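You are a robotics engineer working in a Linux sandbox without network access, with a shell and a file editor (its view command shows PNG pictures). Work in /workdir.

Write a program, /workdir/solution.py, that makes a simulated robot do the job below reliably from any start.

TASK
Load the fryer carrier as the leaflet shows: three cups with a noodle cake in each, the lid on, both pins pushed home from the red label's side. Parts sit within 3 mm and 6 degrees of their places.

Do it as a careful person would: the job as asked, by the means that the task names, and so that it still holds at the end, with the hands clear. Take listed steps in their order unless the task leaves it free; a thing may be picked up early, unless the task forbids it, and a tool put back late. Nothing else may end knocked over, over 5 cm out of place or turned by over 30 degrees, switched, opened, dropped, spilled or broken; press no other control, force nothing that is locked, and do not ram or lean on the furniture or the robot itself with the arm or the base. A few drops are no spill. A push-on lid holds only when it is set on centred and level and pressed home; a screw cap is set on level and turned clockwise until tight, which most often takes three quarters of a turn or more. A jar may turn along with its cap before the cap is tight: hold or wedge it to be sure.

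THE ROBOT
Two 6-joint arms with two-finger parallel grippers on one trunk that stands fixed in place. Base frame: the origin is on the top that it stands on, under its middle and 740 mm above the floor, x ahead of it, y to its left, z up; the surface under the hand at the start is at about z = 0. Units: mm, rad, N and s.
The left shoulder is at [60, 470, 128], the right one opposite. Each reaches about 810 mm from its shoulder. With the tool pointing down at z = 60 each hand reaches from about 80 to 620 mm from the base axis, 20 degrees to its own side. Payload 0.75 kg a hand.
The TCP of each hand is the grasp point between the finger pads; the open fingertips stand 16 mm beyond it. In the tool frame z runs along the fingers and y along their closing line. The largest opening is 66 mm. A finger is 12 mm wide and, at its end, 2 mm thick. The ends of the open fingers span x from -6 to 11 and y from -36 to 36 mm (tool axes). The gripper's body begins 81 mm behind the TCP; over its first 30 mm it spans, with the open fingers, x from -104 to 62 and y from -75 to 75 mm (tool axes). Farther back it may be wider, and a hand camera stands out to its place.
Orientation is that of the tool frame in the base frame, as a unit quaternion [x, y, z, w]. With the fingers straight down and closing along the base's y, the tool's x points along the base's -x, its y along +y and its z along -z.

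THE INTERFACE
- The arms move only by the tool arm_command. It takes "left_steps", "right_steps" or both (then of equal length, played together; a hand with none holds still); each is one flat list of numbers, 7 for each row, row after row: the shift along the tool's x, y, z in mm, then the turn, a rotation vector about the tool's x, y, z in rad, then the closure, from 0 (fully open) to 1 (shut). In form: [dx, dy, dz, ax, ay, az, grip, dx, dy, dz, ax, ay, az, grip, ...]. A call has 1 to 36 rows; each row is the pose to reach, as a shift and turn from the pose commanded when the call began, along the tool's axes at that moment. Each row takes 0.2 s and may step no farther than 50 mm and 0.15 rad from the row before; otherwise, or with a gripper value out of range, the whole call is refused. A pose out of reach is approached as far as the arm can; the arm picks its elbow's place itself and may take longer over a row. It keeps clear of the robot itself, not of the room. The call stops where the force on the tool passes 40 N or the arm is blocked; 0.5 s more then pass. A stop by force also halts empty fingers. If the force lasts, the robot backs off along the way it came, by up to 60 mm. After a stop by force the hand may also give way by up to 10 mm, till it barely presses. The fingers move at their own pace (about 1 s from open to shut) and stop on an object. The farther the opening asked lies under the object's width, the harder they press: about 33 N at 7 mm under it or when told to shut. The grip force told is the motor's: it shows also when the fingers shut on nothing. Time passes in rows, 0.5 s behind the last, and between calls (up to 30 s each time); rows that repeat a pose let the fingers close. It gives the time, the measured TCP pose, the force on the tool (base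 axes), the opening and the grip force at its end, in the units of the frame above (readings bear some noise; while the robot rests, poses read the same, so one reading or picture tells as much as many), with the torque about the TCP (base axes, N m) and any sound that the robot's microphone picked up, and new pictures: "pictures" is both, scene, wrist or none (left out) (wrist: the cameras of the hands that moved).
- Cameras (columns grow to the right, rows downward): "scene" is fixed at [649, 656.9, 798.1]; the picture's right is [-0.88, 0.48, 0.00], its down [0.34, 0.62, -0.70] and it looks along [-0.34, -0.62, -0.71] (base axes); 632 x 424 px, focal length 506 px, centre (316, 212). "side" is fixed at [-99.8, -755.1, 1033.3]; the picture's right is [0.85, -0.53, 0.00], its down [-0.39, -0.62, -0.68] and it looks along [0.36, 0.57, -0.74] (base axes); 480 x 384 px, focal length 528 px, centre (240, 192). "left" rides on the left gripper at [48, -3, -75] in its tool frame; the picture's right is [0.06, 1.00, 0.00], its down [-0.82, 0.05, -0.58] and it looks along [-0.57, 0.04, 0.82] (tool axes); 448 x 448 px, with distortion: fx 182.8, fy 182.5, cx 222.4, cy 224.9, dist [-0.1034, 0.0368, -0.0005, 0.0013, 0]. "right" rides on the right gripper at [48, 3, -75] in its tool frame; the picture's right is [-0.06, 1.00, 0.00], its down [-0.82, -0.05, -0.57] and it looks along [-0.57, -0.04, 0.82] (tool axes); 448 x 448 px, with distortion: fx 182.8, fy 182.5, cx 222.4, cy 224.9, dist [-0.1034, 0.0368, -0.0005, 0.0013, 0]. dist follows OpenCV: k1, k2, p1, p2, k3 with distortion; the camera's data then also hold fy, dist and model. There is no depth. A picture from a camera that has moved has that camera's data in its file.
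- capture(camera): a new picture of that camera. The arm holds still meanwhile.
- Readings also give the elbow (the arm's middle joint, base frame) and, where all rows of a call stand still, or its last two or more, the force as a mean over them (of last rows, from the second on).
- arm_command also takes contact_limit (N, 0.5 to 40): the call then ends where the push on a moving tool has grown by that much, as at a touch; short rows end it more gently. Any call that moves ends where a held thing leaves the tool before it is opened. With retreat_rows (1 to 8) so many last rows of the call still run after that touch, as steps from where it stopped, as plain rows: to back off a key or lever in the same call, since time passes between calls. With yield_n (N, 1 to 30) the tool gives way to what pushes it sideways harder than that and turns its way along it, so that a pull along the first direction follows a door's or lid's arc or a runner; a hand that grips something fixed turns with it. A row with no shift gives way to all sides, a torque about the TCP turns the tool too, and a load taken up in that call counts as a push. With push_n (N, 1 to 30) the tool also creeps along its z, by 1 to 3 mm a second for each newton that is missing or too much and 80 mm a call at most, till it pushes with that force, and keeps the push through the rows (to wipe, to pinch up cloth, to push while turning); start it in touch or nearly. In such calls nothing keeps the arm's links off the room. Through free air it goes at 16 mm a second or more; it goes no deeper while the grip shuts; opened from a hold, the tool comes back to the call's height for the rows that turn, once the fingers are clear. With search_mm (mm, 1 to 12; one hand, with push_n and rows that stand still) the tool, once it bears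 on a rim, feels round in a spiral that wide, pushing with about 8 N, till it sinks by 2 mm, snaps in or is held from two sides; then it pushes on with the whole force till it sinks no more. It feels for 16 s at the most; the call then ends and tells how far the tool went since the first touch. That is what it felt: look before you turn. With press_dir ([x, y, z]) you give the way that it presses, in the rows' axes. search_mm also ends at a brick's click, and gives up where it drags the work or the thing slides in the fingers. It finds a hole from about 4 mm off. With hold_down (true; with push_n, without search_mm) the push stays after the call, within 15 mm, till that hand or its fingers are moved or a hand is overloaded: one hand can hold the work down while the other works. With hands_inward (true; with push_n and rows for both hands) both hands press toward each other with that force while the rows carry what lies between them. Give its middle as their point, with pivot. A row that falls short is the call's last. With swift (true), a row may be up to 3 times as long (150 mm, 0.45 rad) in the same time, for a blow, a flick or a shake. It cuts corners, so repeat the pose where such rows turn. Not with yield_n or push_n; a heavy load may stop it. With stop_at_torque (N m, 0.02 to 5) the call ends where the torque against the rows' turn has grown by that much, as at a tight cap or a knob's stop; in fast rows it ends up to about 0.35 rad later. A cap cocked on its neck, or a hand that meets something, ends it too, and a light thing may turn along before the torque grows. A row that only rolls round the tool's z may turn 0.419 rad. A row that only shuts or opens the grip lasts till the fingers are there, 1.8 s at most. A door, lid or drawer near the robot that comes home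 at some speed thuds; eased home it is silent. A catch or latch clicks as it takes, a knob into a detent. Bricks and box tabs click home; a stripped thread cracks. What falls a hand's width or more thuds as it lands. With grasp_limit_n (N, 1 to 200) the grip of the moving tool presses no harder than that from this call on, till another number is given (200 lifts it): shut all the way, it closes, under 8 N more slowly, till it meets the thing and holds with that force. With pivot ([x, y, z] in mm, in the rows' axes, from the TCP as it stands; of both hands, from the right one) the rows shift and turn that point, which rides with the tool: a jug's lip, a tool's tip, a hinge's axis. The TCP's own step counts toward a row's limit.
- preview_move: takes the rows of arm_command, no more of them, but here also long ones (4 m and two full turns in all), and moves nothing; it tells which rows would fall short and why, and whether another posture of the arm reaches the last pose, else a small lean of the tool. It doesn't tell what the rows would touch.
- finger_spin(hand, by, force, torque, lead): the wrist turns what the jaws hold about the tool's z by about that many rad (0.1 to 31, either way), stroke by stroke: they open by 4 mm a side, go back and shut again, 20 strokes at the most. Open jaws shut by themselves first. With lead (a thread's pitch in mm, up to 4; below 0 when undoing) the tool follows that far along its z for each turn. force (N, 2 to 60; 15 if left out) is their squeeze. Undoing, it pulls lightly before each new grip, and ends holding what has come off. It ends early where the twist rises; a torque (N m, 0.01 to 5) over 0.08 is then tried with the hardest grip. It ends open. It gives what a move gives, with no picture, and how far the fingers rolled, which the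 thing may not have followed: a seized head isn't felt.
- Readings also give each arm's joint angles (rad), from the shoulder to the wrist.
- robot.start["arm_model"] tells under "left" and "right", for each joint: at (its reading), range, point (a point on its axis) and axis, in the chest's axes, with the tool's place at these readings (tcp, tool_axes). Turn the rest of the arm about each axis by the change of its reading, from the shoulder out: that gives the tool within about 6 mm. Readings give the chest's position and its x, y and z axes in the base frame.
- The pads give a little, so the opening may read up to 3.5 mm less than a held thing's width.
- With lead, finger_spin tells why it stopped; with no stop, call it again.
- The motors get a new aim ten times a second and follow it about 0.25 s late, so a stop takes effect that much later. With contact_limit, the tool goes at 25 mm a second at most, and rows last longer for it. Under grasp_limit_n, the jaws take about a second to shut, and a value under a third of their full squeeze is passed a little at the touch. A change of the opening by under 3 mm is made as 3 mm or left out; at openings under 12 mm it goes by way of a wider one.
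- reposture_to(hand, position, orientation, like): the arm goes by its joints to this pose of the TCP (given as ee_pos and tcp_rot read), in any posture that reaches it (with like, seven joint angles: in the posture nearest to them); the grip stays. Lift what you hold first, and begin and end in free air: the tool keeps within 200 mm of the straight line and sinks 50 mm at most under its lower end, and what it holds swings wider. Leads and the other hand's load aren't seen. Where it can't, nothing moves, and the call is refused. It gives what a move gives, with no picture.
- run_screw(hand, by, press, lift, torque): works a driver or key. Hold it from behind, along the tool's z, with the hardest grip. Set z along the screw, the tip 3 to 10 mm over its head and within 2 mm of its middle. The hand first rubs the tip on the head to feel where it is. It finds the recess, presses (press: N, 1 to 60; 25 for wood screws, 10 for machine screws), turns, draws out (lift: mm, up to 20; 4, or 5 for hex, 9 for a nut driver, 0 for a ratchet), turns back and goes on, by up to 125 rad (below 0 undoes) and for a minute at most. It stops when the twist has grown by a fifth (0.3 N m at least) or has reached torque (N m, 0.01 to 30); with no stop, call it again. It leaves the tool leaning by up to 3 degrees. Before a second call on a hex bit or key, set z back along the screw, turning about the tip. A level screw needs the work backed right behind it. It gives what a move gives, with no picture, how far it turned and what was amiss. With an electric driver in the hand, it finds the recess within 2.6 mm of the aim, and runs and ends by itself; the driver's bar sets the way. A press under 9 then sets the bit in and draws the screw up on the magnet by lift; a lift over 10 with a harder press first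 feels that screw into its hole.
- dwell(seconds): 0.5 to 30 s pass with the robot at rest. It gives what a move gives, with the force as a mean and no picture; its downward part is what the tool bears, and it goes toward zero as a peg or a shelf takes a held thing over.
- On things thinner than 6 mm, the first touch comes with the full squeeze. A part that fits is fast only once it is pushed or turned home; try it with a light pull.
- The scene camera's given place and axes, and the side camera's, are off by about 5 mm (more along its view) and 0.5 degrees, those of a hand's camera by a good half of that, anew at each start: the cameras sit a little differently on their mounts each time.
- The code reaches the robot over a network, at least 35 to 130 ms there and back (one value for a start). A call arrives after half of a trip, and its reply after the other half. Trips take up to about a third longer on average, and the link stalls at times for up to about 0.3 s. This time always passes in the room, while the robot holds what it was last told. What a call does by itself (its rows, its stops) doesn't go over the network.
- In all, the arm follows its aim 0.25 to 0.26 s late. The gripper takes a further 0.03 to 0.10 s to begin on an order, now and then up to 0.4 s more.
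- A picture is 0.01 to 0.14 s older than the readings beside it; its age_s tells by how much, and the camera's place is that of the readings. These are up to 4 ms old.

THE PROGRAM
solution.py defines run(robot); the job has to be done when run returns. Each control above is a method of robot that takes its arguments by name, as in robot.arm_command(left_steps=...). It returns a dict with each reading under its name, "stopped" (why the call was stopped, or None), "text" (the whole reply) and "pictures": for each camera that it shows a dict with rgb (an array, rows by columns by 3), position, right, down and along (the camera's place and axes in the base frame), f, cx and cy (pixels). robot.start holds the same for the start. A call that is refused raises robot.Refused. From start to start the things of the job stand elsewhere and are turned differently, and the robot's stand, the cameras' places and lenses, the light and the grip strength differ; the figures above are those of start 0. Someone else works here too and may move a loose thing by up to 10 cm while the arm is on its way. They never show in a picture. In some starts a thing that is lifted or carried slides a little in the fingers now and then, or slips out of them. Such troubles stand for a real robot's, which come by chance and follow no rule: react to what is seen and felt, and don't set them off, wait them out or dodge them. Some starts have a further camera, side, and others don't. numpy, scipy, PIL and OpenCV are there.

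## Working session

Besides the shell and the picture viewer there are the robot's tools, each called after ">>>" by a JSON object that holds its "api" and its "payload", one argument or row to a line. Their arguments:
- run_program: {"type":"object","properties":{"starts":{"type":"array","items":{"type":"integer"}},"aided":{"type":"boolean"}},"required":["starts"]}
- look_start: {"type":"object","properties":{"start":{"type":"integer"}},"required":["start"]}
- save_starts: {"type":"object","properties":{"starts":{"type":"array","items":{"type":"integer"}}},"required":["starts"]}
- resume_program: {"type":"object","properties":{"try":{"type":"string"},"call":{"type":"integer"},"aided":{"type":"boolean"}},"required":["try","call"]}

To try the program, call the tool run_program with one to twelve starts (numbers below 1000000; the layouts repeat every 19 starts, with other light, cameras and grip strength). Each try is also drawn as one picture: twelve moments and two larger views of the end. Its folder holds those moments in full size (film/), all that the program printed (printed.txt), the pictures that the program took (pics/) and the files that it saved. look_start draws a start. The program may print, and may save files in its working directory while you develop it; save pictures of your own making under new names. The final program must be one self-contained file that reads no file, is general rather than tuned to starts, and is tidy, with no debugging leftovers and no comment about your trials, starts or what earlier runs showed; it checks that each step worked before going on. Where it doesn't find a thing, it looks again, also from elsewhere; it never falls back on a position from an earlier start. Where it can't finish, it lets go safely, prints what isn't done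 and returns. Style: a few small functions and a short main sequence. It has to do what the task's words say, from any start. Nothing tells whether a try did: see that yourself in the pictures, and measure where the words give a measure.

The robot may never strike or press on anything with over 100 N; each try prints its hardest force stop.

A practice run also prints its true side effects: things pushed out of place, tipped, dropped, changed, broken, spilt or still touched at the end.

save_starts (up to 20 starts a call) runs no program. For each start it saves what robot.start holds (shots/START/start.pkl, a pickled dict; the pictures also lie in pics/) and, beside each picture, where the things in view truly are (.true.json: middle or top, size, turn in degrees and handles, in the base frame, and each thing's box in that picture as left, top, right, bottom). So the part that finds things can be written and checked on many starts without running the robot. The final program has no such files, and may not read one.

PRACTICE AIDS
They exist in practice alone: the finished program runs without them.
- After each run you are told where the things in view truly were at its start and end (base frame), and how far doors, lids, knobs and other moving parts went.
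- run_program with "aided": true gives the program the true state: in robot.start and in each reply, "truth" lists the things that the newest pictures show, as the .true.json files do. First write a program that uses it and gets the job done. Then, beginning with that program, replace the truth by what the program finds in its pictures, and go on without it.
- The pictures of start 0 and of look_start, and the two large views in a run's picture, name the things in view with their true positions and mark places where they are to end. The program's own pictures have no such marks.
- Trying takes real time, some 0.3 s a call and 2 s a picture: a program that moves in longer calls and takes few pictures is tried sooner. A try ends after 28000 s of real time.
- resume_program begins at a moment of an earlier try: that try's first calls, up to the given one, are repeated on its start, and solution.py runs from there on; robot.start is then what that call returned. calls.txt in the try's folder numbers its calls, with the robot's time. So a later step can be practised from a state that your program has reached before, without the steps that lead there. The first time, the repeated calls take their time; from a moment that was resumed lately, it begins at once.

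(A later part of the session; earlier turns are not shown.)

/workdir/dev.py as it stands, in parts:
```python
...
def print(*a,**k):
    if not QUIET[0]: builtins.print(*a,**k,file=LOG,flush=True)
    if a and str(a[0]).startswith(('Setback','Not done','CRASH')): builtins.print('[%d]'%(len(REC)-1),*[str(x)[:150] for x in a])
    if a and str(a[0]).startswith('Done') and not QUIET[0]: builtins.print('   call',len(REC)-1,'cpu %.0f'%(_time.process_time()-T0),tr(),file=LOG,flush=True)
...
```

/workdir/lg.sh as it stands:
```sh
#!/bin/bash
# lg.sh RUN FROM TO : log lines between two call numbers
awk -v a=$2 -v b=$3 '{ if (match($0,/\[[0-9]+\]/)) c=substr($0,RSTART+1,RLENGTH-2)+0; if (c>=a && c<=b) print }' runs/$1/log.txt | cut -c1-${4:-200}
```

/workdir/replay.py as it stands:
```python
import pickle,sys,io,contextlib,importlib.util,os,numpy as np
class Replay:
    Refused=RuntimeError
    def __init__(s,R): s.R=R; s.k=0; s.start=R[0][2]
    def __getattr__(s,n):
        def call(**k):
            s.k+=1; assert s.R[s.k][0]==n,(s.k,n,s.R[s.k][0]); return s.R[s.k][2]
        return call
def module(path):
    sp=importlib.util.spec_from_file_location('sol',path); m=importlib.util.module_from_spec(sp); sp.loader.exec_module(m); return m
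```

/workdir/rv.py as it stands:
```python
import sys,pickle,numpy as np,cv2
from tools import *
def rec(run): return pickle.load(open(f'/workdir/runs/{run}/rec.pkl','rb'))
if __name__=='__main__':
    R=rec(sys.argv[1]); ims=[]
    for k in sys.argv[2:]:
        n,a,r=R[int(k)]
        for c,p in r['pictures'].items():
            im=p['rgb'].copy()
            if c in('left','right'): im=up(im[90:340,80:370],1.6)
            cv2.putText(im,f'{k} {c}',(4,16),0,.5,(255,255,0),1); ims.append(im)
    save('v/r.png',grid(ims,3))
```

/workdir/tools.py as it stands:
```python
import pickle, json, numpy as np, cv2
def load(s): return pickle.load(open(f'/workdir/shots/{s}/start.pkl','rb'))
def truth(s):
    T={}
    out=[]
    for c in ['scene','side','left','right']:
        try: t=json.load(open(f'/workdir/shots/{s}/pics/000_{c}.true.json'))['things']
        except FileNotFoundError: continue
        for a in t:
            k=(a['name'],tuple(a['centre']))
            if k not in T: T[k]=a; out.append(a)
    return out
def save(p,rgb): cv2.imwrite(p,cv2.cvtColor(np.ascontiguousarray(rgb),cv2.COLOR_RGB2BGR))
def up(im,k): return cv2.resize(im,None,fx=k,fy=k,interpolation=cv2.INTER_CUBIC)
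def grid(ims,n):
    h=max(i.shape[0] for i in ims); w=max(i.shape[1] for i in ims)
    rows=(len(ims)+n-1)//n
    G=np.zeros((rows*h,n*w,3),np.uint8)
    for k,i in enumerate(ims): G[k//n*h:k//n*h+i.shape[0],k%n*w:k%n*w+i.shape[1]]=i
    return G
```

```bash
cd /workdir && (timeout 500 python3 mock.py 0.08 1 2 > o1.txt 2>&1 &) ; timeout 500 python3 mock.py 0.15 3 6 > o2.txt 2>&1; sleep 5; grep -v Setback o1.txt o2.txt | cut -c1-200; grep -h Setback o1.txt o2.txt | cut -d' ' -f2- | sort | uniq -c | sort -rn
```

```text
o1.txt:1 calls 573 85s DONE 
o1.txt:2 calls 409 55s DONE 
o2.txt:[563] Not done: pin 1, pin 2
o2.txt:3 calls 567 100s FAIL 
o2.txt:6 calls 455 97s DONE 
     14 Setback: the right arm stopped (mock)
     11 Setback: the left arm stopped (mock)
      2 Setback: the pin has slipped
      2 Setback: the cup is not where it was
      1 Setback: the pin is not where it was
      1 Setback: the lid is not where it was
      1 Setback: the cup has slipped
      1 Setback: the carrier is not where it was
      1 Setback: the cake has slipped
```

>>> {"api": "run_program", "payload": {
  "starts": [76,77,78,79,80,81,82,83],
  "aided": true
}}

```text
start 76: the program ran to its end; ended at 773 s after 421 calls; force stops 0; side effects: none; picture: runs/016_start76/film.png
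truly, at the start (base frame, mm): fryer carrier middle [364.0, 50.0, 43.0], turned -90.0 degrees; perforated steel cup middle [294.0, 276.0, 23.0], turned -109.0 degrees; small noodle cake middle [247.0, -193.0, 22.0], turned -97.0 degrees; perforated steel cup middle [254.0, 414.0, 23.0], turned -97.0 degrees; small noodle cake middle [302.0, -275.0, 22.0], turned -57.0 degrees; perforated steel cup middle [194.0, 26.0, 23.0], turned -5.0 degrees; small noodle cake middle [376.0, -209.0, 22.0], turned -17.0 degrees; carrier lid middle [541.0, 279.0, 16.0], turned 165.0 degrees; brass locking pin middle [188.0, 247.0, 9.0], turned -64.0 degrees; brass locking pin middle [169.0, 172.0, 9.0], turned 120.0 degrees; white cake dish middle [307.0, -237.0, 8.0], turned -97.0 degrees; leaflet middle [610.0, -163.0, 133.0], turned -87.0 degrees
truly, at the end (base frame, mm): fryer carrier middle [360.0, 50.0, 43.0], turned -90.0 degrees; perforated steel cup middle [285.0, 117.0, 31.0], turned -168.0 degrees; small noodle cake middle [283.0, 49.0, 30.0], turned -74.0 degrees; perforated steel cup middle [285.0, 49.0, 31.0], turned -158.0 degrees; small noodle cake middle [283.0, -18.0, 30.0], turned -45.0 degrees; perforated steel cup middle [285.0, -19.0, 31.0], turned 84.0 degrees; small noodle cake middle [285.0, 119.0, 30.0], turned 15.0 degrees; carrier lid middle [285.0, 49.0, 70.0], turned 90.0 degrees; brass locking pin middle [283.0, -62.0, 67.0], turned -90.0 degrees; brass locking pin middle [282.0, 162.0, 67.0], turned -90.0 degrees; white cake dish middle [307.0, -237.0, 8.0], turned -97.0 degrees; leaflet middle [610.0, -163.0, 133.0], turned -87.0 degrees

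start 77: the program ran to its end; ended at 837 s after 484 calls; force stops 0; side effects: none; picture: runs/016_start77/film.png
truly, at the start (base frame, mm): fryer carrier middle [401.0, 121.0, 43.0], turned -95.0 degrees; perforated steel cup middle [207.0, 345.0, 23.0], turned 79.0 degrees; small noodle cake middle [256.0, -163.0, 22.0], turned -76.0 degrees; perforated steel cup middle [216.0, 189.0, 23.0], turned 138.0 degrees; small noodle cake middle [337.0, -220.0, 22.0], turned -36.0 degrees; perforated steel cup middle [255.0, 454.0, 23.0], turned 18.0 degrees; small noodle cake middle [382.0, -132.0, 22.0], turned 4.0 degrees; carrier lid middle [522.0, 368.0, 16.0], turned -171.0 degrees; brass locking pin middle [78.0, 284.0, 9.0], turned 171.0 degrees; brass locking pin middle [78.0, 124.0, 9.0], turned 170.0 degrees; white cake dish middle [328.0, -184.0, 8.0], turned -76.0 degrees; leaflet middle [663.0, -164.0, 133.0], turned -86.0 degrees
truly, at the end (base frame, mm): fryer carrier middle [398.0, 122.0, 43.0], turned -96.0 degrees; perforated steel cup middle [317.0, 62.0, 31.0], turned 40.0 degrees; small noodle cake middle [316.0, 61.0, 30.0], turned -64.0 degrees; perforated steel cup middle [331.0, 198.0, 31.0], turned 72.0 degrees; small noodle cake middle [333.0, 198.0, 30.0], turned 10.0 degrees; perforated steel cup middle [323.0, 129.0, 31.0], turned -2.0 degrees; carrier lid middle [323.0, 131.0, 70.0], turned 84.0 degrees; brass locking pin middle [310.0, 19.0, 67.0], turned -96.0 degrees; brass locking pin middle [332.0, 242.0, 67.0], turned 84.0 degrees; white cake dish middle [328.0, -184.0, 8.0], turned -76.0 degrees
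[287] Setback: the left arm stopped in row 5 (left hand): the held thing left the tool; the commanded pose is now the measured one

start 78: the program ran to its end; ended at 1447 s after 744 calls; force stops 2, the hardest at 49 N; side effects: none; picture: runs/016_start78/film.png
truly, at the start (base frame, mm): fryer carrier middle [285.0, 138.0, 43.0], turned 95.0 degrees; perforated steel cup middle [50.0, 333.0, 23.0], turned -113.0 degrees; small noodle cake middle [130.0, -205.0, 22.0], turned -84.0 degrees; perforated steel cup middle [229.0, 444.0, 23.0], turned 106.0 degrees; small noodle cake middle [202.0, -273.0, 22.0], turned -44.0 degrees; perforated steel cup middle [322.0, 449.0, 23.0], turned 180.0 degrees; small noodle cake middle [260.0, -192.0, 22.0], turned -4.0 degrees; carrier lid middle [512.0, 251.0, 16.0], turned -69.0 degrees; brass locking pin middle [472.0, -3.0, 9.0], turned 4.0 degrees; brass locking pin middle [236.0, -47.0, 9.0], turned -55.0 degrees; leaflet middle [625.0, -125.0, 133.0], turned -89.0 degrees; white cake dish middle [199.0, -236.0, 8.0], turned -84.0 degrees
truly, at the end (base frame, mm): fryer carrier middle [263.0, 124.0, 43.0], turned 95.0 degrees; perforated steel cup middle [343.0, 61.0, 31.0], turned -79.0 degrees; perforated steel cup middle [338.0, 130.0, 31.0], turned 19.0 degrees; perforated steel cup middle [332.0, 197.0, 31.0], turned 35.0 degrees; carrier lid middle [337.0, 129.0, 70.0], turned -85.0 degrees; brass locking pin middle [407.0, 7.0, 9.0], turned -180.0 degrees; brass locking pin middle [331.0, 242.0, 67.0], turned 95.0 degrees; white cake dish middle [199.0, -236.0, 8.0], turned -84.0 degrees
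[64] Setback: the cup is not where it was
[399] Setback: the carrier is not where it was
[481] Setback: the carrier is not where it was
[561] Setback: the carrier is not where it was
[629] Setback: the right arm stopped in row 6 (right hand): the held thing left the tool; the commanded pose is now the measured one
[636] Setback: the pin is not where it was
[645] Setback: the pin is not where it was
[708] Setback: the carrier is not where it was
[708] Not done: pin 2
[715] Setback: the right arm stopped in row 8 (right hand): the force on the tool passed its limit at 40 N (the readings are from after the stop); the commanded pose
[722] Setback: the right arm stopped in row 9 (right hand): the force on the tool passed its limit at 49 N (the readings are from after the stop); the commanded pose
[727] Setback: the pin has slipped

start 79: the program ran to its end; ended at 869 s after 491 calls; force stops 0; side effects: none; picture: runs/016_start79/film.png
truly, at the start (base frame, mm): fryer carrier middle [429.0, 16.0, 43.0], turned -92.0 degrees; perforated steel cup middle [254.0, 18.0, 23.0], turned -108.0 degrees; small noodle cake middle [327.0, -252.0, 22.0], turned -105.0 degrees; perforated steel cup middle [400.0, 342.0, 23.0], turned 8.0 degrees; small noodle cake middle [371.0, -341.0, 22.0], turned -65.0 degrees; perforated steel cup middle [403.0, 257.0, 23.0], turned -117.0 degrees; small noodle cake middle [453.0, -285.0, 22.0], turned -25.0 degrees; carrier lid middle [583.0, 311.0, 16.0], turned 42.0 degrees; brass locking pin middle [145.0, 256.0, 9.0], turned 19.0 degrees; brass locking pin middle [244.0, -80.0, 9.0], turned -29.0 degrees; white cake dish middle [380.0, -304.0, 8.0], turned -105.0 degrees; leaflet middle [684.0, -212.0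, 133.0], turned -89.0 degrees
truly, at the end (base frame, mm): fryer carrier middle [422.0, 19.0, 43.0], turned -92.0 degrees; perforated steel cup middle [346.0, -47.0, 31.0], turned -79.0 degrees; small noodle cake middle [347.0, -48.0, 30.0], turned -41.0 degrees; perforated steel cup middle [347.0, 22.0, 31.0], turned 32.0 degrees; small noodle cake middle [352.0, 88.0, 30.0], turned -104.0 degrees; perforated steel cup middle [350.0, 89.0, 31.0], turned -149.0 degrees; small noodle cake middle [346.0, 22.0, 30.0], turned -15.0 degrees; carrier lid middle [347.0, 22.0, 70.0], turned -92.0 degrees; brass locking pin middle [349.0, 134.0, 67.0], turned -92.0 degrees; brass locking pin middle [341.0, -90.0, 67.0], turned -92.0 degrees; white cake dish middle [380.0, -304.0, 8.0], turned -105.0 degrees
[401] Setback: the pin doesn't go in

start 80: the program ran to its end; ended at 665 s after 357 calls; force stops 0; side effects: none; picture: runs/016_start80/film.png
truly, at the start (base frame, mm): fryer carrier middle [343.0, 47.0, 43.0], turned -90.0 degrees; perforated steel cup middle [158.0, 66.0, 23.0], turned 130.0 degrees; small noodle cake middle [226.0, -187.0, 22.0], turned -81.0 degrees; perforated steel cup middle [206.0, 366.0, 23.0], turned -19.0 degrees; small noodle cake middle [303.0, -251.0, 22.0], turned -41.0 degrees; perforated steel cup middle [88.0, 217.0, 23.0], turned -179.0 degrees; small noodle cake middle [355.0, -167.0, 22.0], turned -1.0 degrees; carrier lid middle [469.0, 435.0, 16.0], turned -35.0 degrees; brass locking pin middle [386.0, 241.0, 9.0], turned -89.0 degrees; brass locking pin middle [171.0, 254.0, 9.0], turned -170.0 degrees; white cake dish middle [297.0, -214.0, 8.0], turned -81.0 degrees; leaflet middle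 [597.0, -241.0, 133.0], turned -83.0 degrees
truly, at the end (base frame, mm): fryer carrier middle [395.0, 100.0, 43.0], turned -91.0 degrees; perforated steel cup middle [321.0, 101.0, 31.0], turned 173.0 degrees; small noodle cake middle [226.0, -187.0, 22.0], turned -81.0 degrees; perforated steel cup middle [211.0, 150.0, 27.0], turned 75.0 degrees; small noodle cake middle [303.0, -251.0, 22.0], turned -41.0 degrees; perforated steel cup middle [320.0, 32.0, 31.0], turned 106.0 degrees; small noodle cake middle [355.0, -167.0, 22.0], turned -1.0 degrees; carrier lid middle [469.0, 435.0, 16.0], turned -35.0 degrees; brass locking pin middle [386.0, 241.0, 9.0], turned -89.0 degrees; brass locking pin middle [171.0, 254.0, 9.0], turned -170.0 degrees; white cake dish middle [297.0, -214.0, 8.0], turned -81.0 degrees; leaflet middle [597.0, -241.0, 133.0], turned -83.0 degrees
[47] Setback: the carrier is not seen well
[172] Setback: the left arm stopped in row 4 (left hand): the held thing left the tool; the commanded pose is now the measured one
[214] Setback: the cup is not where it was
[255] Setback: the cup is not where it was
[260] Setback: the cup is not where it was
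[266] Setback: the cup is not where it was
[312] Setback: the cup was missed
[345] Setback: the cup doesn't go in
[345] Not done: cup 3, cake 1, cake 2, cake 3, lid, pin 1, pin 2

start 81: the program ran to its end; ended at 743 s after 423 calls; force stops 0; side effects: none; picture: runs/016_start81/film.png
truly, at the start (base frame, mm): fryer carrier middle [428.0, 1.0, 43.0], turned -87.0 degrees; perforated steel cup middle [114.0, 87.0, 23.0], turned -75.0 degrees; small noodle cake middle [343.0, -266.0, 22.0], turned -90.0 degrees; perforated steel cup middle [206.0, 16.0, 23.0], turned -152.0 degrees; small noodle cake middle [407.0, -342.0, 22.0], turned -50.0 degrees; perforated steel cup middle [475.0, 232.0, 23.0], turned 89.0 degrees; small noodle cake middle [473.0, -267.0, 22.0], turned -10.0 degrees; carrier lid middle [589.0, 324.0, 16.0], turned -90.0 degrees; brass locking pin middle [230.0, 371.0, 9.0], turned -162.0 degrees; brass locking pin middle [288.0, 248.0, 9.0], turned -36.0 degrees; white cake dish middle [407.0, -304.0, 8.0], turned -90.0 degrees; leaflet middle [675.0, -181.0, 133.0], turned -89.0 degrees
truly, at the end (base frame, mm): fryer carrier middle [423.0, 0.0, 43.0], turned -88.0 degrees; perforated steel cup middle [347.0, 65.0, 31.0], turned -163.0 degrees; small noodle cake middle [352.0, -70.0, 30.0], turned -93.0 degrees; perforated steel cup middle [351.0, -71.0, 31.0], turned -87.0 degrees; small noodle cake middle [346.0, 65.0, 30.0], turned -6.0 degrees; perforated steel cup middle [349.0, -4.0, 31.0], turned 79.0 degrees; small noodle cake middle [351.0, -6.0, 30.0], turned 11.0 degrees; carrier lid middle [348.0, -4.0, 70.0], turned -88.0 degrees; brass locking pin middle [341.0, 109.0, 67.0], turned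 -88.0 degrees; brass locking pin middle [350.0, -115.0, 67.0], turned -88.0 degrees; white cake dish middle [407.0, -304.0, 8.0], turned -90.0 degrees
[116] Setback: the cup is not where it was

start 82: the program ran to its end; ended at 875 s after 508 calls; force stops 0; side effects: none; picture: runs/016_start82/film.png
truly, at the start (base frame, mm): fryer carrier middle [419.0, 110.0, 43.0], turned -1.0 degrees; perforated steel cup middle [164.0, 266.0, 23.0], turned 141.0 degrees; small noodle cake middle [204.0, -105.0, 22.0], turned -113.0 degrees; perforated steel cup middle [393.0, 329.0, 23.0], turned -6.0 degrees; small noodle cake middle [234.0, -200.0, 22.0], turned -73.0 degrees; perforated steel cup middle [342.0, 409.0, 23.0], turned -92.0 degrees; small noodle cake middle [324.0, -157.0, 22.0], turned -33.0 degrees; carrier lid middle [613.0, 391.0, 16.0], turned 162.0 degrees; brass locking pin middle [215.0, 120.0, 9.0], turned -72.0 degrees; brass locking pin middle [240.0, 35.0, 9.0], turned -95.0 degrees; white cake dish middle [249.0, -165.0, 8.0], turned -113.0 degrees; leaflet middle [670.0, -70.0, 133.0], turned -89.0 degrees
truly, at the end (base frame, mm): fryer carrier middle [410.0, 84.0, 43.0], turned -2.0 degrees; perforated steel cup middle [475.0, 7.0, 31.0], turned 152.0 degrees; small noodle cake middle [474.0, 8.0, 30.0], turned -78.0 degrees; perforated steel cup middle [340.0, 12.0, 31.0], turned -60.0 degrees; small noodle cake middle [410.0, 9.0, 30.0], turned -73.0 degrees; perforated steel cup middle [408.0, 9.0, 31.0], turned -72.0 degrees; small noodle cake middle [339.0, 13.0, 30.0], turned -55.0 degrees; carrier lid middle [406.0, 10.0, 70.0], turned 178.0 degrees; brass locking pin middle [295.0, 11.0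, 67.0], turned -2.0 degrees; brass locking pin middle [519.0, 2.0, 67.0], turned -1.0 degrees; white cake dish middle [249.0, -165.0, 8.0], turned -113.0 degrees
[99] Setback: the cup was missed
[145] Setback: the left arm stopped in row 7 (left hand): the held thing left the tool; the commanded pose is now the measured one
[276] Setback: the lid doesn't go in

start 83: the program ran to its end; ended at 763 s after 423 calls; force stops 0; side effects: none; picture: runs/016_start83/film.png
truly, at the start (base frame, mm): fryer carrier middle [398.0, 87.0, 43.0], turned -91.0 degrees; perforated steel cup middle [206.0, 337.0, 23.0], turned 31.0 degrees; small noodle cake middle [182.0, -169.0, 22.0], turned -76.0 degrees; perforated steel cup middle [168.0, 91.0, 23.0], turned -142.0 degrees; small noodle cake middle [263.0, -226.0, 22.0], turned -36.0 degrees; perforated steel cup middle [406.0, 289.0, 23.0], turned 12.0 degrees; small noodle cake middle [308.0, -138.0, 22.0], turned 4.0 degrees; carrier lid middle [633.0, 316.0, 16.0], turned 82.0 degrees; brass locking pin middle [236.0, 240.0, 9.0], turned -14.0 degrees; brass locking pin middle [130.0, 197.0, 9.0], turned -168.0 degrees; white cake dish middle [254.0, -189.0, 8.0], turned -76.0 degrees; leaflet middle [664.0, -102.0, 133.0], turned -95.0 degrees
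truly, at the end (base frame, mm): fryer carrier middle [395.0, 87.0, 43.0], turned -91.0 degrees; perforated steel cup middle [320.0, 88.0, 31.0], turned 45.0 degrees; small noodle cake middle [318.0, 88.0, 30.0], turned -67.0 degrees; perforated steel cup middle [319.0, 20.0, 31.0], turned -114.0 degrees; small noodle cake middle [321.0, 159.0, 30.0], turned -4.0 degrees; perforated steel cup middle [322.0, 157.0, 31.0], turned -19.0 degrees; small noodle cake middle [321.0, 19.0, 30.0], turned 20.0 degrees; carrier lid middle [321.0, 89.0, 70.0], turned 89.0 degrees; brass locking pin middle [319.0, 201.0, 67.0], turned -91.0 degrees; brass locking pin middle [315.0, -23.0, 67.0], turned -91.0 degrees; white cake dish middle [254.0, -189.0, 8.0], turned -76.0 degrees
```

```bash
cd /workdir; python3 pins.py '016*' | cut -c1-330; grep -h "^rss" runs/016*/log.txt | tr '\n' ' '; grep -o "cpu [0-9]*" runs/016_start76/log.txt | tail -1
```

```text
016_start76 
   [299] r y-112: -10(z65 t1 F-0,5) 2(z67 t1 F6,2) 2(z67 t1 F9,2) 6(z66 t2 F2,-0) 10(z66 t1 F14,-2) 16(z67 t1 F2,-1) 22(z67 t1 F15,-3) 
   [374] l y+110: -10(z68 t1 F-0,5) 2(z67 t1 F10,-1) 6(z67 t0 F12,-0) 12(z67 t0 F14,0) 15(z67 t0 F14,2) 22(z67 t1 F15,2)
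016_start77 
   [340] r y-112: -10(z65 t3 F1,4) -1(z66 t4 F8,-4) -0(z65 t4 F3,-2) 
   [357] r y-111: -7(z64 t4 F-5,-1) 2(z69 t4 F8,-3) 3(z68 t3 F-2,2) 7(z68 t3 F12,-3) 8(z68 t3 F12,-4) 14(z68 t3 F8,-2) 18(z68 t3 F10,-4) 25(z68 t3 F10,-8) 
   [431] l y+112: -9(z67 t178 F1,6) -1(z66 t178 F13,4) -1(z66 t178 F17,2) 
   [442] l y+109: -10(z67 t178 F-7,-4) 1(z68 t178 F8,-0) 6(z68 t178 F10,0) 11(z68 t178 F11,1) 17(z68 t178 F13,-5) 23(z68 t178 F12,-2)
016_start78 
   [305] l y-111: -8(z65 t0 F1,5) 3(z68 t1 F12,-2) 6(z68 t1 F15,-4) 11(z68 t1 F12,-6) 16(z67 t1 F15,-1) 22(z67 t1 F16,1) -6(z57 t13 F-2,14) 
   [721] r y+118: -11(z62 t18 F-1,17) -3(z58 t13 F-3,14)
016_start79 
   [277] r y-111: -9(z66 t1 F-2,4) 1(z66 t1 F8,-2) 3(z67 t1 F12,-0) 6(z67 t0 F3,6) 10(z67 t1 F16,-2) 15(z67 t0 F16,-2) 21(z67 t0 F16,-4) -7(z68 t1 F1,4) 2(z70 t1 F12,-0) -0(z70 t1 F3,-2) 
   [362] l y+110: -8(z71 t1 F-8,-4) -0(z73 t1 F11,-2) -0(z72 t1 F9,6) 
   [377] l y+108: -8(z72 t1 F-6,-4) 1(z70 t1 F11,-0) 1(z69 t1 F16,3) 
   [389] l y+109: -8(z69 t1 F1,-8) 1(z75 t1 F13,-2) -0(z74 t1 F9,2) 
   [445] l y+113: -11(z67 t0 F-1,4) 2(z67 t0 F10,-2) 5(z67 t0 F11,-2) 9(z67 t0 F15,-2) 16(z67 t0 F14,-1) 20(z67 t0 F15,-5)
016_start80 
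016_start81 
   [307] r y-111: -10(z66 t0 F-1,4) 2(z68 t0 F10,-3) 5(z67 t0 F11,-0) 12(z67 t0 F14,2) 18(z67 t0 F14,-1) 
   [380] l y+112: -11(z67 t1 F-1,4) 1(z67 t1 F11,-1) 2(z67 t1 F9,1) 6(z67 t1 F17,-2) 9(z67 t1 F19,-2) 16(z67 t1 F18,-4) 20(z68 t1 F21,-5)
016_start82 -6(z66 t2 F11,-1) 2(z69 t2 F5,4) -0(z64 t3 F14,1) 
   [367] r y-113: -10(z63 t2 F-2,4) 0(z68 t2 F12,-1) 6(z68 t2 F15,-2) 10(z68 t2 F15,1) 16(z68 t2 F15,0) 22(z68 t2 F17,-1) 
   [445] l y+111: -8(z64 t3 F20,-1) 0(z66 t3 F14,-4) -1(z67 t3 F23,-1) 
   [461] l y+112: -9(z65 t3 F-17,-3) 1(z68 t3 F19,-0) 6(z68 t3 F21,-0) 12(z68 t3 F22,-0) 16(z68 t3 F21,-1) 19(z68 t3 F22,-0)
016_start83 
   [294] r y-111: -10(z68 t0 F-1,5) 0(z67 t0 F8,-3) 2(z66 t2 F2,8) 4(z68 t1 F12,-7) 7(z67 t1 F14,-0) 15(z67 t1 F14,-2) 20(z67 t1 F15,-3) 
   [369] l y+111: -8(z67 t0 F-1,5) -0(z67 t0 F11,-0) 1(z66 t0 F18,1) 
   [383] l y+111: -8(z66 t0 F-7,-5) 2(z68 t0 F10,-3) 4(z68 t1 F14,-4) 8(z68 t1 F15,-3) 15(z68 t1 F18,-6) 19(z68 t2 F16,-4)
rss 334 rss 345 rss 464 rss 347 rss 370 rss 329 rss 347 rss 343 cpu 94
```

```bash
cd /workdir && ./lg.sh 016_start80 150 216 175 | grep -v "fit.*meas" | head -70
```

```text
  load [151] cup  [-0.1  0.  -0.3] [ 0.   0.1 -0. ]
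  fit 108 [151] obse carrier 0.72 len 748 moved [-0.2 -0.5  0.8] [ 0.1  0.  -0.1] at [327.3  90.3   0.8]
  settle True 2 [-0.2  0.2 -0.1] [-0.2  0.1 -0.1]
  feel [154] True 1 [-0.9  1.  -0.6] [-0.1  0.1  0.1] [-0.1, -1.4, 4.8]
  lower [155] True 1 [-0.2  1.6  1.9] [0.4 0.2 0.1] [-5.9, 6.4, 7.6]
  load [156] cup  [ 0.   0.  -0.4] [ 0.2  0.4 -0. ]
  fit 111 [159] obse carrier 0.74 len 1099 moved [-0.3  0.7 -0.5] [ 0.2 -0.   0.1] at [327.2  91.3  -0.5]
Done: cup 2
   call 159 cpu 61 rier(398,90,43|-91,0) cup(324,92,31|173,0) cup(323,23,31|106,0)
PICK [159] cup left cost 1.3 [211.5 366.8  43.1] pitch 0.05 [ 0.6 -0.4  2.6  0.   0.9  0.6]
  fit 113 [163] obse cup 0.75 len 486 moved [-0.4 -0.4  0.2] [ 0. -0. -0.] at [209.1 366.4   0.2]
  fit 114 [165] obse cup 0.77 len 690 moved [-0.5  0.2  0.4] [ 0. -0. -0.] at [208.8 366.8   0.4]
  settle True 1 [-0.  -0.6 -1. ] [ 0.  -0.3 -0. ]
  lower [168] True 2 [-0.6  0.6 -0.1] [0.2 0.3 0.3] [-2.4, -1.7, 6.8]
  settle True 0 [-0.6  0.6 -0.1] [0.2 0.3 0.3]
  fingers [169] left 0 55.1 19.3
  load [170] cup ref [-0.  -0.  -0.4] [-0.   0.2  0. ]
   [172] ['stopped in row 4 (left hand): the held thing left the tool; the commanded pose is now the measured one']
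Setback: the left arm stopped in row 4 (left hand): the held thing left the tool; the commanded pose is now the measured one
  fit 117 [175] obse cup 0.35 len 91 moved [-12.9  -2.4  -0.9] [0.  0.1 0. ] at [707.1 509.6  -0.9]
CONFIRM [175] cup False [720. 512.] [209.2 366.7] 0 
  fit 118 [181] obse cup 0.51 len 345 moved [ 0.4 -4.7 -0.1] [-0. -0. -0.] at [264.4 323.3  -0.1]
  fit 119 [179] obse cup 0.56 len 289 moved [ 0.1  2.1 -0.2] [-0.  0. -0.] at [264.4 325.6  -0.2]
  fit 120 [177] obse cup 0.53 len 289 moved [ 2.4  4.8 -0.3] [ 0.  -0.1  0. ] at [266.5 329.6  -0.3]
  fit 121 [202] obse cup 0.56 len 123 moved [-0.3  0.7  0.9] [ 0.1 -0.   0. ] at [263.3 328.    0.9]
CONFIRM [211] cup True [264. 328.] [263.5 327.3] 0 err 4.5 0
PICK [211] cup left cost 1.3 [264.9 328.8  43.1] pitch 0.05 [ 0.6 -0.1  2.4 -0.   0.9  1.4]
  fit 122 [214] obse cup 0.47 len 497 moved [-3.9 -1.6 -0.2] [-0.  0.  0.] at [259.6 325.7  -0.2]
  fit 123 [214] obse cup 0.47 len 496 moved [-3.8 -1.8 -0.2] [0.  0.1 0. ] at [259.7 325.5  -0.2]
Setback: the cup is not where it was
  fit 124 [216] obse cup 0.49 len 425 moved [ 1.7 -0.4 -0.2] [-0.   0.1 -0. ] at [261.7 323.6  -0.2]
CONFIRM [216] cup False [260. 324.] [263.5 327.3] 0 
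```

```bash
cd /workdir && cat > tr.py <<'E'
import sys,pickle,numpy as np
R=pickle.load(open(f'/workdir/runs/{sys.argv[1]}/rec.pkl','rb')); a,b=int(sys.argv[2]),int(sys.argv[3]); w=sys.argv[4]; last=None
for k in range(a,b+1):
    n,x,r=R[k]
    if n=='arm_command':
        s='left' if 'left_steps' in x else 'right'
        if len(sys.argv)>5: print(k,s[0],len(x[s+'_steps'])//7,r['time_s'],r[s+'_ee_pos'],r[s+'_finger_gap'],r[s+'_force'],(r['stopped'] or '')[:60],[l for l in r['text'].split('\n') if 'sound' in l or 'thud' in l])
    elif r.get('truth'):
        o=' '.join('(%d,%d,%d|%d,%d)'%(*t['centre'],t['yaw'],t['tilt']) for t in r['truth'] if w in t['name'])
        if o!=last and o: print(k,'   ',o); last=o
E
python3 tr.py 016_start80 169 176 cup 1; python3 tr.py 016_start80 176 356 cup | cut -c1-100 | awk 'NR%4==0' | head -12; echo; python3 tr.py 016_start77 282 292 pin 1; echo;  python3 tr.py 016_start82 141 150 cup 1; echo; python3 tr.py 016_start78 624 634 pin 1
```

```text
169 l 4 349.2 [205.7, 367.2, 42.9] 55.1 [0.6, 0.0, 2.0]  []
170     (324,92,31|173,0) (206,367,23|-19,0) (323,23,31|106,0)
171 l 7 351.6 [206.6, 366.2, 84.5] 55.1 [2.1, -1.0, -8.6]  []
172 l 4 353.8 [207.1, 365.5, 155.9] 13.8 [1.2, -1.6, 0.7] stopped in row 4 (left hand): the held thing left the tool;  []
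173 l 4 355.7 [207.1, 365.5, 155.9] 28.9 [1.4, -1.1, 0.8]  []
174 l 5 357.3 [206.7, 365.6, 205.2] 28.9 [2.1, -0.3, -7.5]  []
175     (324,92,31|173,0) (259,328,28|53,90) (323,23,31|106,0)
176 l 15 361.3 [268.2, 444.7, 311.1] 28.9 [-5.5, -1.2, -9.2]  []
329     (324,92,31|173,0) (325,166,151|-5,89) (323,23,31|106,0)

282 l 5 517.4 [78.8, 130.6, 30.6] 31.6 [0.1, -2.5, 5.3]  []
283 l 4 518.8 [79.5, 132.3, 22.2] 31.6 [-0.4, -2.8, 5.8]  []
284 l 4 520.5 [79.9, 132.6, 21.2] 17.6 [-0.8, 0.5, 4.9]  []
285     (78,284,9|171,0) (78,124,9|169,0)
286 l 6 522.5 [82.8, 132.7, 60.1] 17.6 [0.6, 1.2, -8.7]  []
287 l 5 524.5 [84.7, 134.4, 156.7] 0.0 [-0.2, 2.9, -1.3] stopped in row 5 (left hand): the held thing left the tool;  ['heard: thud']
288 l 4 526.0 [84.7, 134.4, 156.7] 14.8 [-0.3, 3.1, -2.3]  []
289 l 5 527.6 [85.8, 135.8, 204.8] 14.8 [-0.1, -1.2, -8.3]  []
290     (78,284,9|171,0) (27,90,9|-22,180)
291 l 10 546.0 [83.3, 288.0, 167.0] 14.8 [0.5, -9.6, 1.4]  []
292 l 4 547.5 [83.3, 288.0, 167.0] 30.8 [-0.7, -7.9, 1.7]  []

141 l 5 280.3 [393.3, 327.2, 50.6] 66.0 [3.3, -1.0, 5.6]  []
142 l 3 281.5 [393.1, 326.6, 42.6] 66.0 [2.4, -0.6, 5.2]  []
143 l 4 283.5 [392.5, 326.8, 41.6] 54.6 [-5.9, 2.2, 3.5]  []
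144     (486,34,31|153,0) (392,329,23|-5,0) (419,35,31|-71,0)
145 l 7 286.2 [392.8, 326.9, 82.4] 22.8 [2.4, -0.1, 1.0] stopped in row 7 (left hand): the held thing left the tool;  []
146 l 4 288.0 [392.8, 326.8, 82.4] 38.1 [2.5, -0.4, 0.9]  []
147 l 10 290.7 [393.4, 326.7, 202.1] 38.1 [-1.7, 0.8, -8.4]  []
148     (486,34,31|153,0) (380,325,23|2,0) (419,35,31|-71,0)
149 l 18 296.0 [380.7, 326.2, 165.3] 38.1 [2.0, -0.6, 3.0]  []
150 l 4 297.8 [380.6, 326.1, 165.3] 66.0 [1.2, -0.3, 3.5]  []

624 r 5 1178.5 [375.2, -298.3, 26.4] 30.4 [2.3, 1.6, 3.7]  []
625 r 3 1179.8 [373.9, -297.5, 20.4] 30.4 [1.6, 1.5, 2.8]  []
626 r 2 1180.8 [375.5, -298.7, 20.6] 30.4 [6.5, 8.0, -5.1]  []
627 r 4 1182.4 [375.6, -298.7, 20.7] 17.7 [3.3, 4.8, 0.1]  []
628     (373,-290,9|1,0) (332,238,67|95,1)
629 r 7 1184.8 [376.9, -297.8, 55.2] 0.0 [0.6, 0.3, 0.5] stopped in row 6 (right hand): the held thing left the tool; []
630 r 4 1186.5 [377.0, -297.8, 55.2] 15.0 [0.7, 0.5, 1.1]  []
631 r 12 1189.5 [376.7, -298.1, 204.1] 15.0 [0.0, -0.5, -7.3]  []
632     (374,-291,9|0,0) (332,238,67|95,1)
633 r 35 1203.8 [276.5, -568.4, 182.2] 15.0 [10.7, -3.6, 2.0]  []
634 r 34 1211.2 [153.7, -608.3, 162.2] 15.0 [2.6, -10.0, -0.9]  []
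```

```bash
cd /workdir && python3 rv.py 016_start80 214 216 255 260 266 338 && ./lg.sh 016_start80 300 346 150 | grep -v "fit.*meas" | head -30
```

```text
CONFIRM [302] cup True [264. 332.] [261.1 329.7] 0 err 2.7 0
PICK [302] cup left cost 1.6 [261.1 331.7  43.1] pitch 0.05 [ 0.6 -0.1  2.4 -0.   0.9  2.1]
  fit 143 [305] obse cup 0.50 len 483 moved [-1.9  0.6 -1. ] [ 0.1 -0.  -0. ] at [259.2 330.4  -1. ]
  fit 144 [307] obse cup 0.51 len 694 moved [-1.6 -0.4 -2.1] [ 0.3  0.3 -0. ] at [258.8 329.4  -2.1]
  settle True 2 [-1.2 -0.1 -1. ] [ 0.1  0.2 -0.3]
  lower [311] True 2 [-1.2 -0.3 -0.2] [-0.3  0.   0.2] [0.3, -1.8, 5.3]
  settle True 0 [-1.2 -0.3 -0.2] [-0.3  0.   0.2]
  fingers [312] left 0 60.5 18.6
Setback: the cup was missed
PICK [315] cup left cost 1.6 [262.1 327.9  43.1] pitch 0.05 [ 0.6 -0.2  2.4  0.   0.8  0. ]
  fit 145 [318] obse cup 0.52 len 481 moved [-0.2  1.6 -0.5] [-0.1  0.   0. ] at [260.2 330.5  -0.5]
  fit 146 [320] obse cup 0.50 len 683 moved [ 5.2  0.5 -0.4] [ 0.2  0.  -0. ] at [265.7 329.6  -0.4]
  fit 147 [320] obse cup 0.51 len 682 moved [ 5.2  0.6 -0.6] [ 0.2  0.1 -0.3] at [265.7 329.7  -0.6]
  settle True 1 [-1.1  0.8  0.5] [0.4 0.4 0.1]
  lower [323] True 2 [-1.3 -0.5 -0.9] [-0.5  0.   0.2] [-0.5, -0.9, 6.1]
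  settle True 0 [-1.3 -0.5 -0.9] [-0.5  0.   0.2]
  fingers [324] left 0 54.3 18.8
  load [325] cup ref [-2.5  0.1  1.8] [ 0.3  0.9 -0. ]
  load [329] cup  [-0.6 -0.1  2.8] [-0.7  0.3  0.1]
  fit 152 [329] obse carrier 0.70 len 758 moved [-2.4  0.7  0.7] [-0.   0.2 -0.1] at [324.6  92.    0.7]
  load [331] cup  [-0.3 -0.   1.3] [-0.7  0.7  0.1]
  fit 155 [331] obse carrier 0.73 len 1057 moved [ 0.3 -0.8  1.8] [-0.1  0.3  0. ] at [327.   90.7   1.8]
  settle True 8 [-0.   0.2  0.7] [ 0.  -0.1 -0.1]
  feel [340] True 1 [ 0.4 -1.5  3.1] [-0.3 -0.4 -0.1] [1.1, -0.5, 5.0]
  lower [344] True 4 [-0.1 -0.2  2.2] [ 0.1 -0.2 -0.2] [1.2, -9.3, 18.2]
  load [345] cup  [-0.6 -0.2 -4.2] [-0.6 -0.6  0.1]
Setback: the cup doesn't go in
Not done: cup 3, cake 1, cake 2, cake 3, lid, pin 1, pin 2
```

View /workdir/v/r.png

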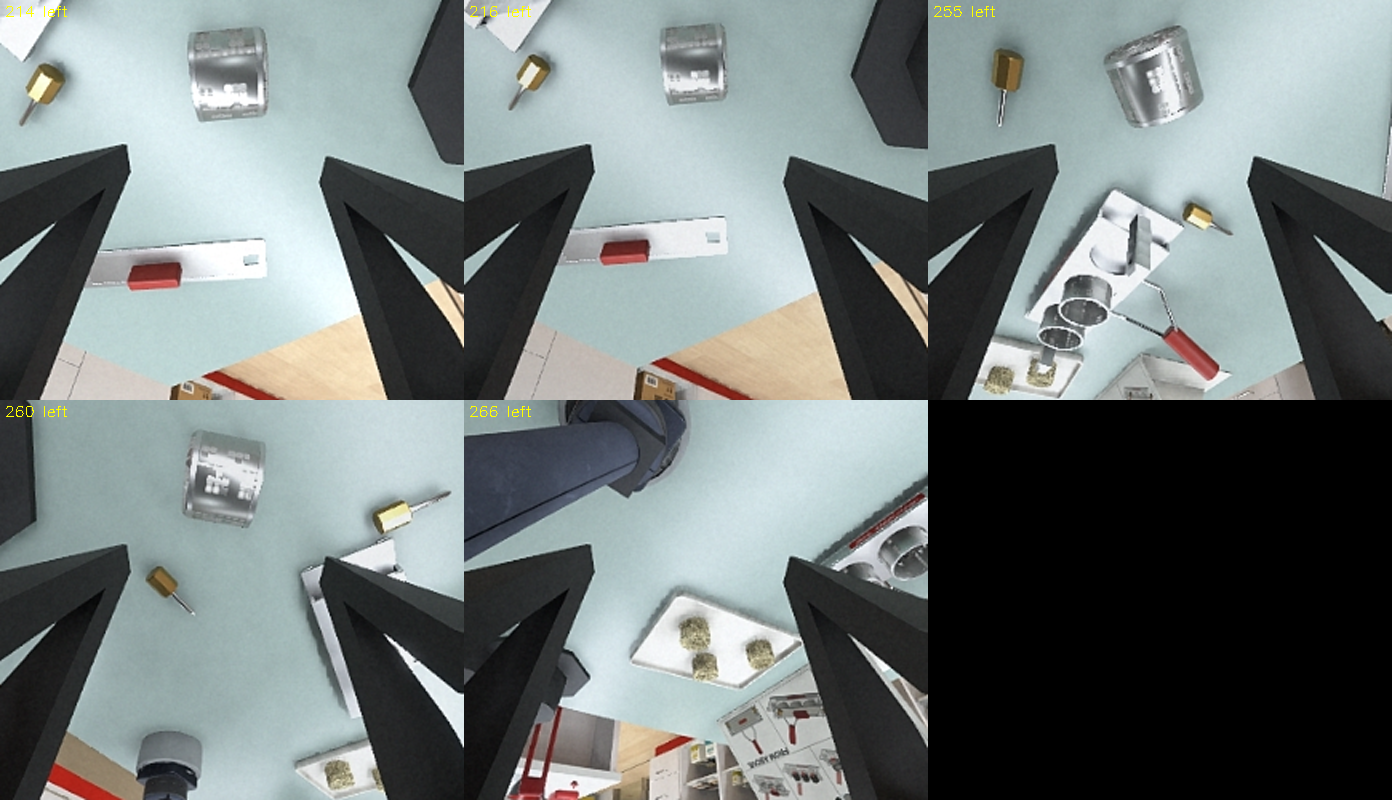

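```bash
cd /workdir && grep -c "left the tool" runs/01[0-6]*/log.txt | grep -v ":0"; ./lg.sh 016_start79 325 402 150 | grep -v "fit.*meas\|obse carrier" | head -50; echo; ./lg.sh 016_start78 365 400 170 | head -50
```

```text
runs/011_start27/log.txt:1
runs/014_start59/log.txt:2
runs/014_start73/log.txt:2
runs/016_start77/log.txt:2
runs/016_start78/log.txt:2
runs/016_start80/log.txt:2
runs/016_start82/log.txt:2
  fit 191 [326] obse pin 0.57 len 165 moved [-1.2  0.  -0.1] [-0.  -0.   4.2] at [151.  238.9   8.9]
  fit 192 [328] obse pin 0.70 len 291 moved [-0.  -0.2 -0.2] [-0.1 -0.  -2. ] at [152.  238.6   8.8]
  settle True 1 [ 0.6 -0.2 -0.9] [0.2 0.2 0.2]
  lower [331] True 2 [ 1.  -0.4 -0.6] [-0.1  0.   0.1] [-0.7, -0.8, 5.6]
  settle True 0 [ 1.  -0.4 -0.6] [-0.1  0.   0.1]
  fingers [332] left 0 17.5 31.6
  load [333] pin ref [-1.3 -0.3  1.4] [ 0.8 -0.7 -0.1]
  fingers [339] right 0 0.0 9.8
  settle True 1 [-0.7  0.2 -0. ] [ 0.3 -0.  -0.2]
  lower [343] True 2 [0.1 0.2 0.6] [0.1 0.3 0.1] [-2.1, -2.6, 5.4]
  load [347] pin  [0.1 0.  0.1] [-0.3 -0.4  1.8]
  load [350] pin  [-0.   0.2  0.5] [ 0.2 -0.1 -0.9]
  settle True 3 [-0.   0.2 -0. ] [-0.  -0.   0.4]
  load [356] pin  [ 0.4  0.1 -0.5] [ 0.2 -0.2 -0.8]
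  load [359] pin  [ 0.4  0.1 -0.5] [ 0.1 -0.2 -1.1]
  feed [359] 0 0.0
  settle True 2 [0.7 0.9 1.1] [-0.2 -0.1  0.2]
  load [362] pin  [-0.1  0.1  0.5] [ 0.  -0.3 -0.8]
  settle True 6 [ 0.2  0.8 -0.2] [ 0.3  0.  -0.1]
  load [371] pin  [ 0.7  0.  -1. ] [-0.1 -0.1 -1. ]
  load [374] pin  [ 0.5  0.1 -0.7] [-0.1 -0.1 -1.1]
  feed [374] 2 0.0
  settle True 2 [ 0.6 -1.  -1.1] [-0.  -0.2 -0.4]
  load [377] pin  [-0.4  0.2  1.2] [ 0.3 -0.3 -0.7]
  settle True 2 [-0.6  0.5  0.4] [-0.2  0.3  0.1]
  load [382] pin  [ 0.6  0.1 -0.9] [ 0.1 -0.1 -1.1]
  load [385] pin  [ 0.5  0.1 -0.7] [-0.  -0.1 -1. ]
  feed [385] -2 -0.1
  settle True 3 [0.1 0.  0.7] [-0.   0.1  0.1]
  load [389] pin  [-0.1  0.1  0.5] [-0.1 -0.3 -0.8]
  settle True 4 [-0.1  0.4 -0.1] [ 0.1 -0.  -0.1]
  load [396] pin  [ 0.5  0.1 -0.7] [-0.  -0.1 -1.1]
  load [399] pin  [ 0.5  0.1 -0.7] [ 0.1 -0.1 -1.2]
  feed [399] 4 0.5
  settle True 2 [ 1.  -0.5  1.2] [-0.4 -0.3  0.1]
Setback: the pin doesn't go in

  fit 198 [367] meas pin 0.71 len 250 moved [ 0.3 -0.   0. ] [-0.1  0.2 -0.3] at [221.1   1.2  37.6]
  fit 199 [367] meas pin 0.71 len 250 moved [ 1.  -0.  -0.5] [-0.  -0.3 -0.4] at [221.8   1.2  37.1]
  load [367] pin  [-0.2 -0.   0.1] [0.2 0.2 0.3]
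  lower [371] True 4 [ 0.6 -0.6  1.3] [-0.3 -0.1 -0.1] [-2.3, 14.9, 6.2]
PICK [373] pin right cost 15.9 [216.9  -0.6  20.1] pitch 0.62 [ 1.5  0.6  1.5 -0.7  1.1  1.9]
  fit 200 [378] obse pin 0.74 len 249 moved [ 0.8 -1.   0.4] [ 0.  -0.1  0.1] at [221.5  -1.6   9.4]
  fit 201 [380] obse pin 0.67 len 325 moved [ 0.2 -0.1  0.1] [ 0.   0.1 -1. ] at [221.4  -1.5   9.1]
  settle True 1 [-0.  -0.9 -0.9] [ 0.  -0.1 -0.3]
  lower [383] True 2 [ 0.5 -1.1 -0.9] [-0.5 -0.1  0. ] [-2.3, -4.9, 7.7]
  settle True 0 [ 0.5 -1.1 -0.9] [-0.5 -0.1  0. ]
  fingers [384] right 0 17.7 21.0
  fit 202 [385] meas pin 0.65 len 214 moved [ 0.1 -0.1  0.6] [-0.2  0.1  0.1] at [221.5  -1.7   9.6]
  fit 203 [385] meas pin 0.67 len 220 moved [-4.4  0.4  3. ] [ 0.2  3.6 -0.5] at [217.   -1.2  12. ]
  load [385] pin ref [-0.4 -0.1 -0.3] [ 0.1  0.1 -0.2]
  fit 204 [390] obse carrier 0.70 len 622 moved [ 0.7 -0.4  0. ] [ 0.1  0.  -0.2] at [341.1 125.3   0. ]
  fingers [391] left 0 0.0 7.5
  settle True 1 [ 0.7 -0.2 -0.5] [-0.2 -0.1 -0.1]
  lower [396] True 3 [-0.1 -1.   1.8] [-0.3 -0.   0.2] [2.3, -0.5, 9.2]
  fit 205 [399] meas pin 0.67 len 227 moved [-0.2  0.  -0.8] [-0.  -0.1 -0.2] at [412.5  19.2 154.4]
  fit 206 [399] meas pin 0.67 len 224 moved [-1.6 -0.  -0.1] [-0.2  1.  -0.3] at [411.1  19.1 155.1]
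  load [399] pin  [0.6 0.  0.6] [ 0.1 -0.1  0.1]
  fit 207 [399] obse carrier 0.00 len 0 moved [0. 0. 0.] [ 0.  0. -0.] at [340.6 125.6   0. ]
  fit 208 [399] obse carrier 0.00 len 0 moved [0. 0. 0.] [ 0.  0. -0.] at [340.6 125.6   0. ]
Setback: the carrier is not where it was
```

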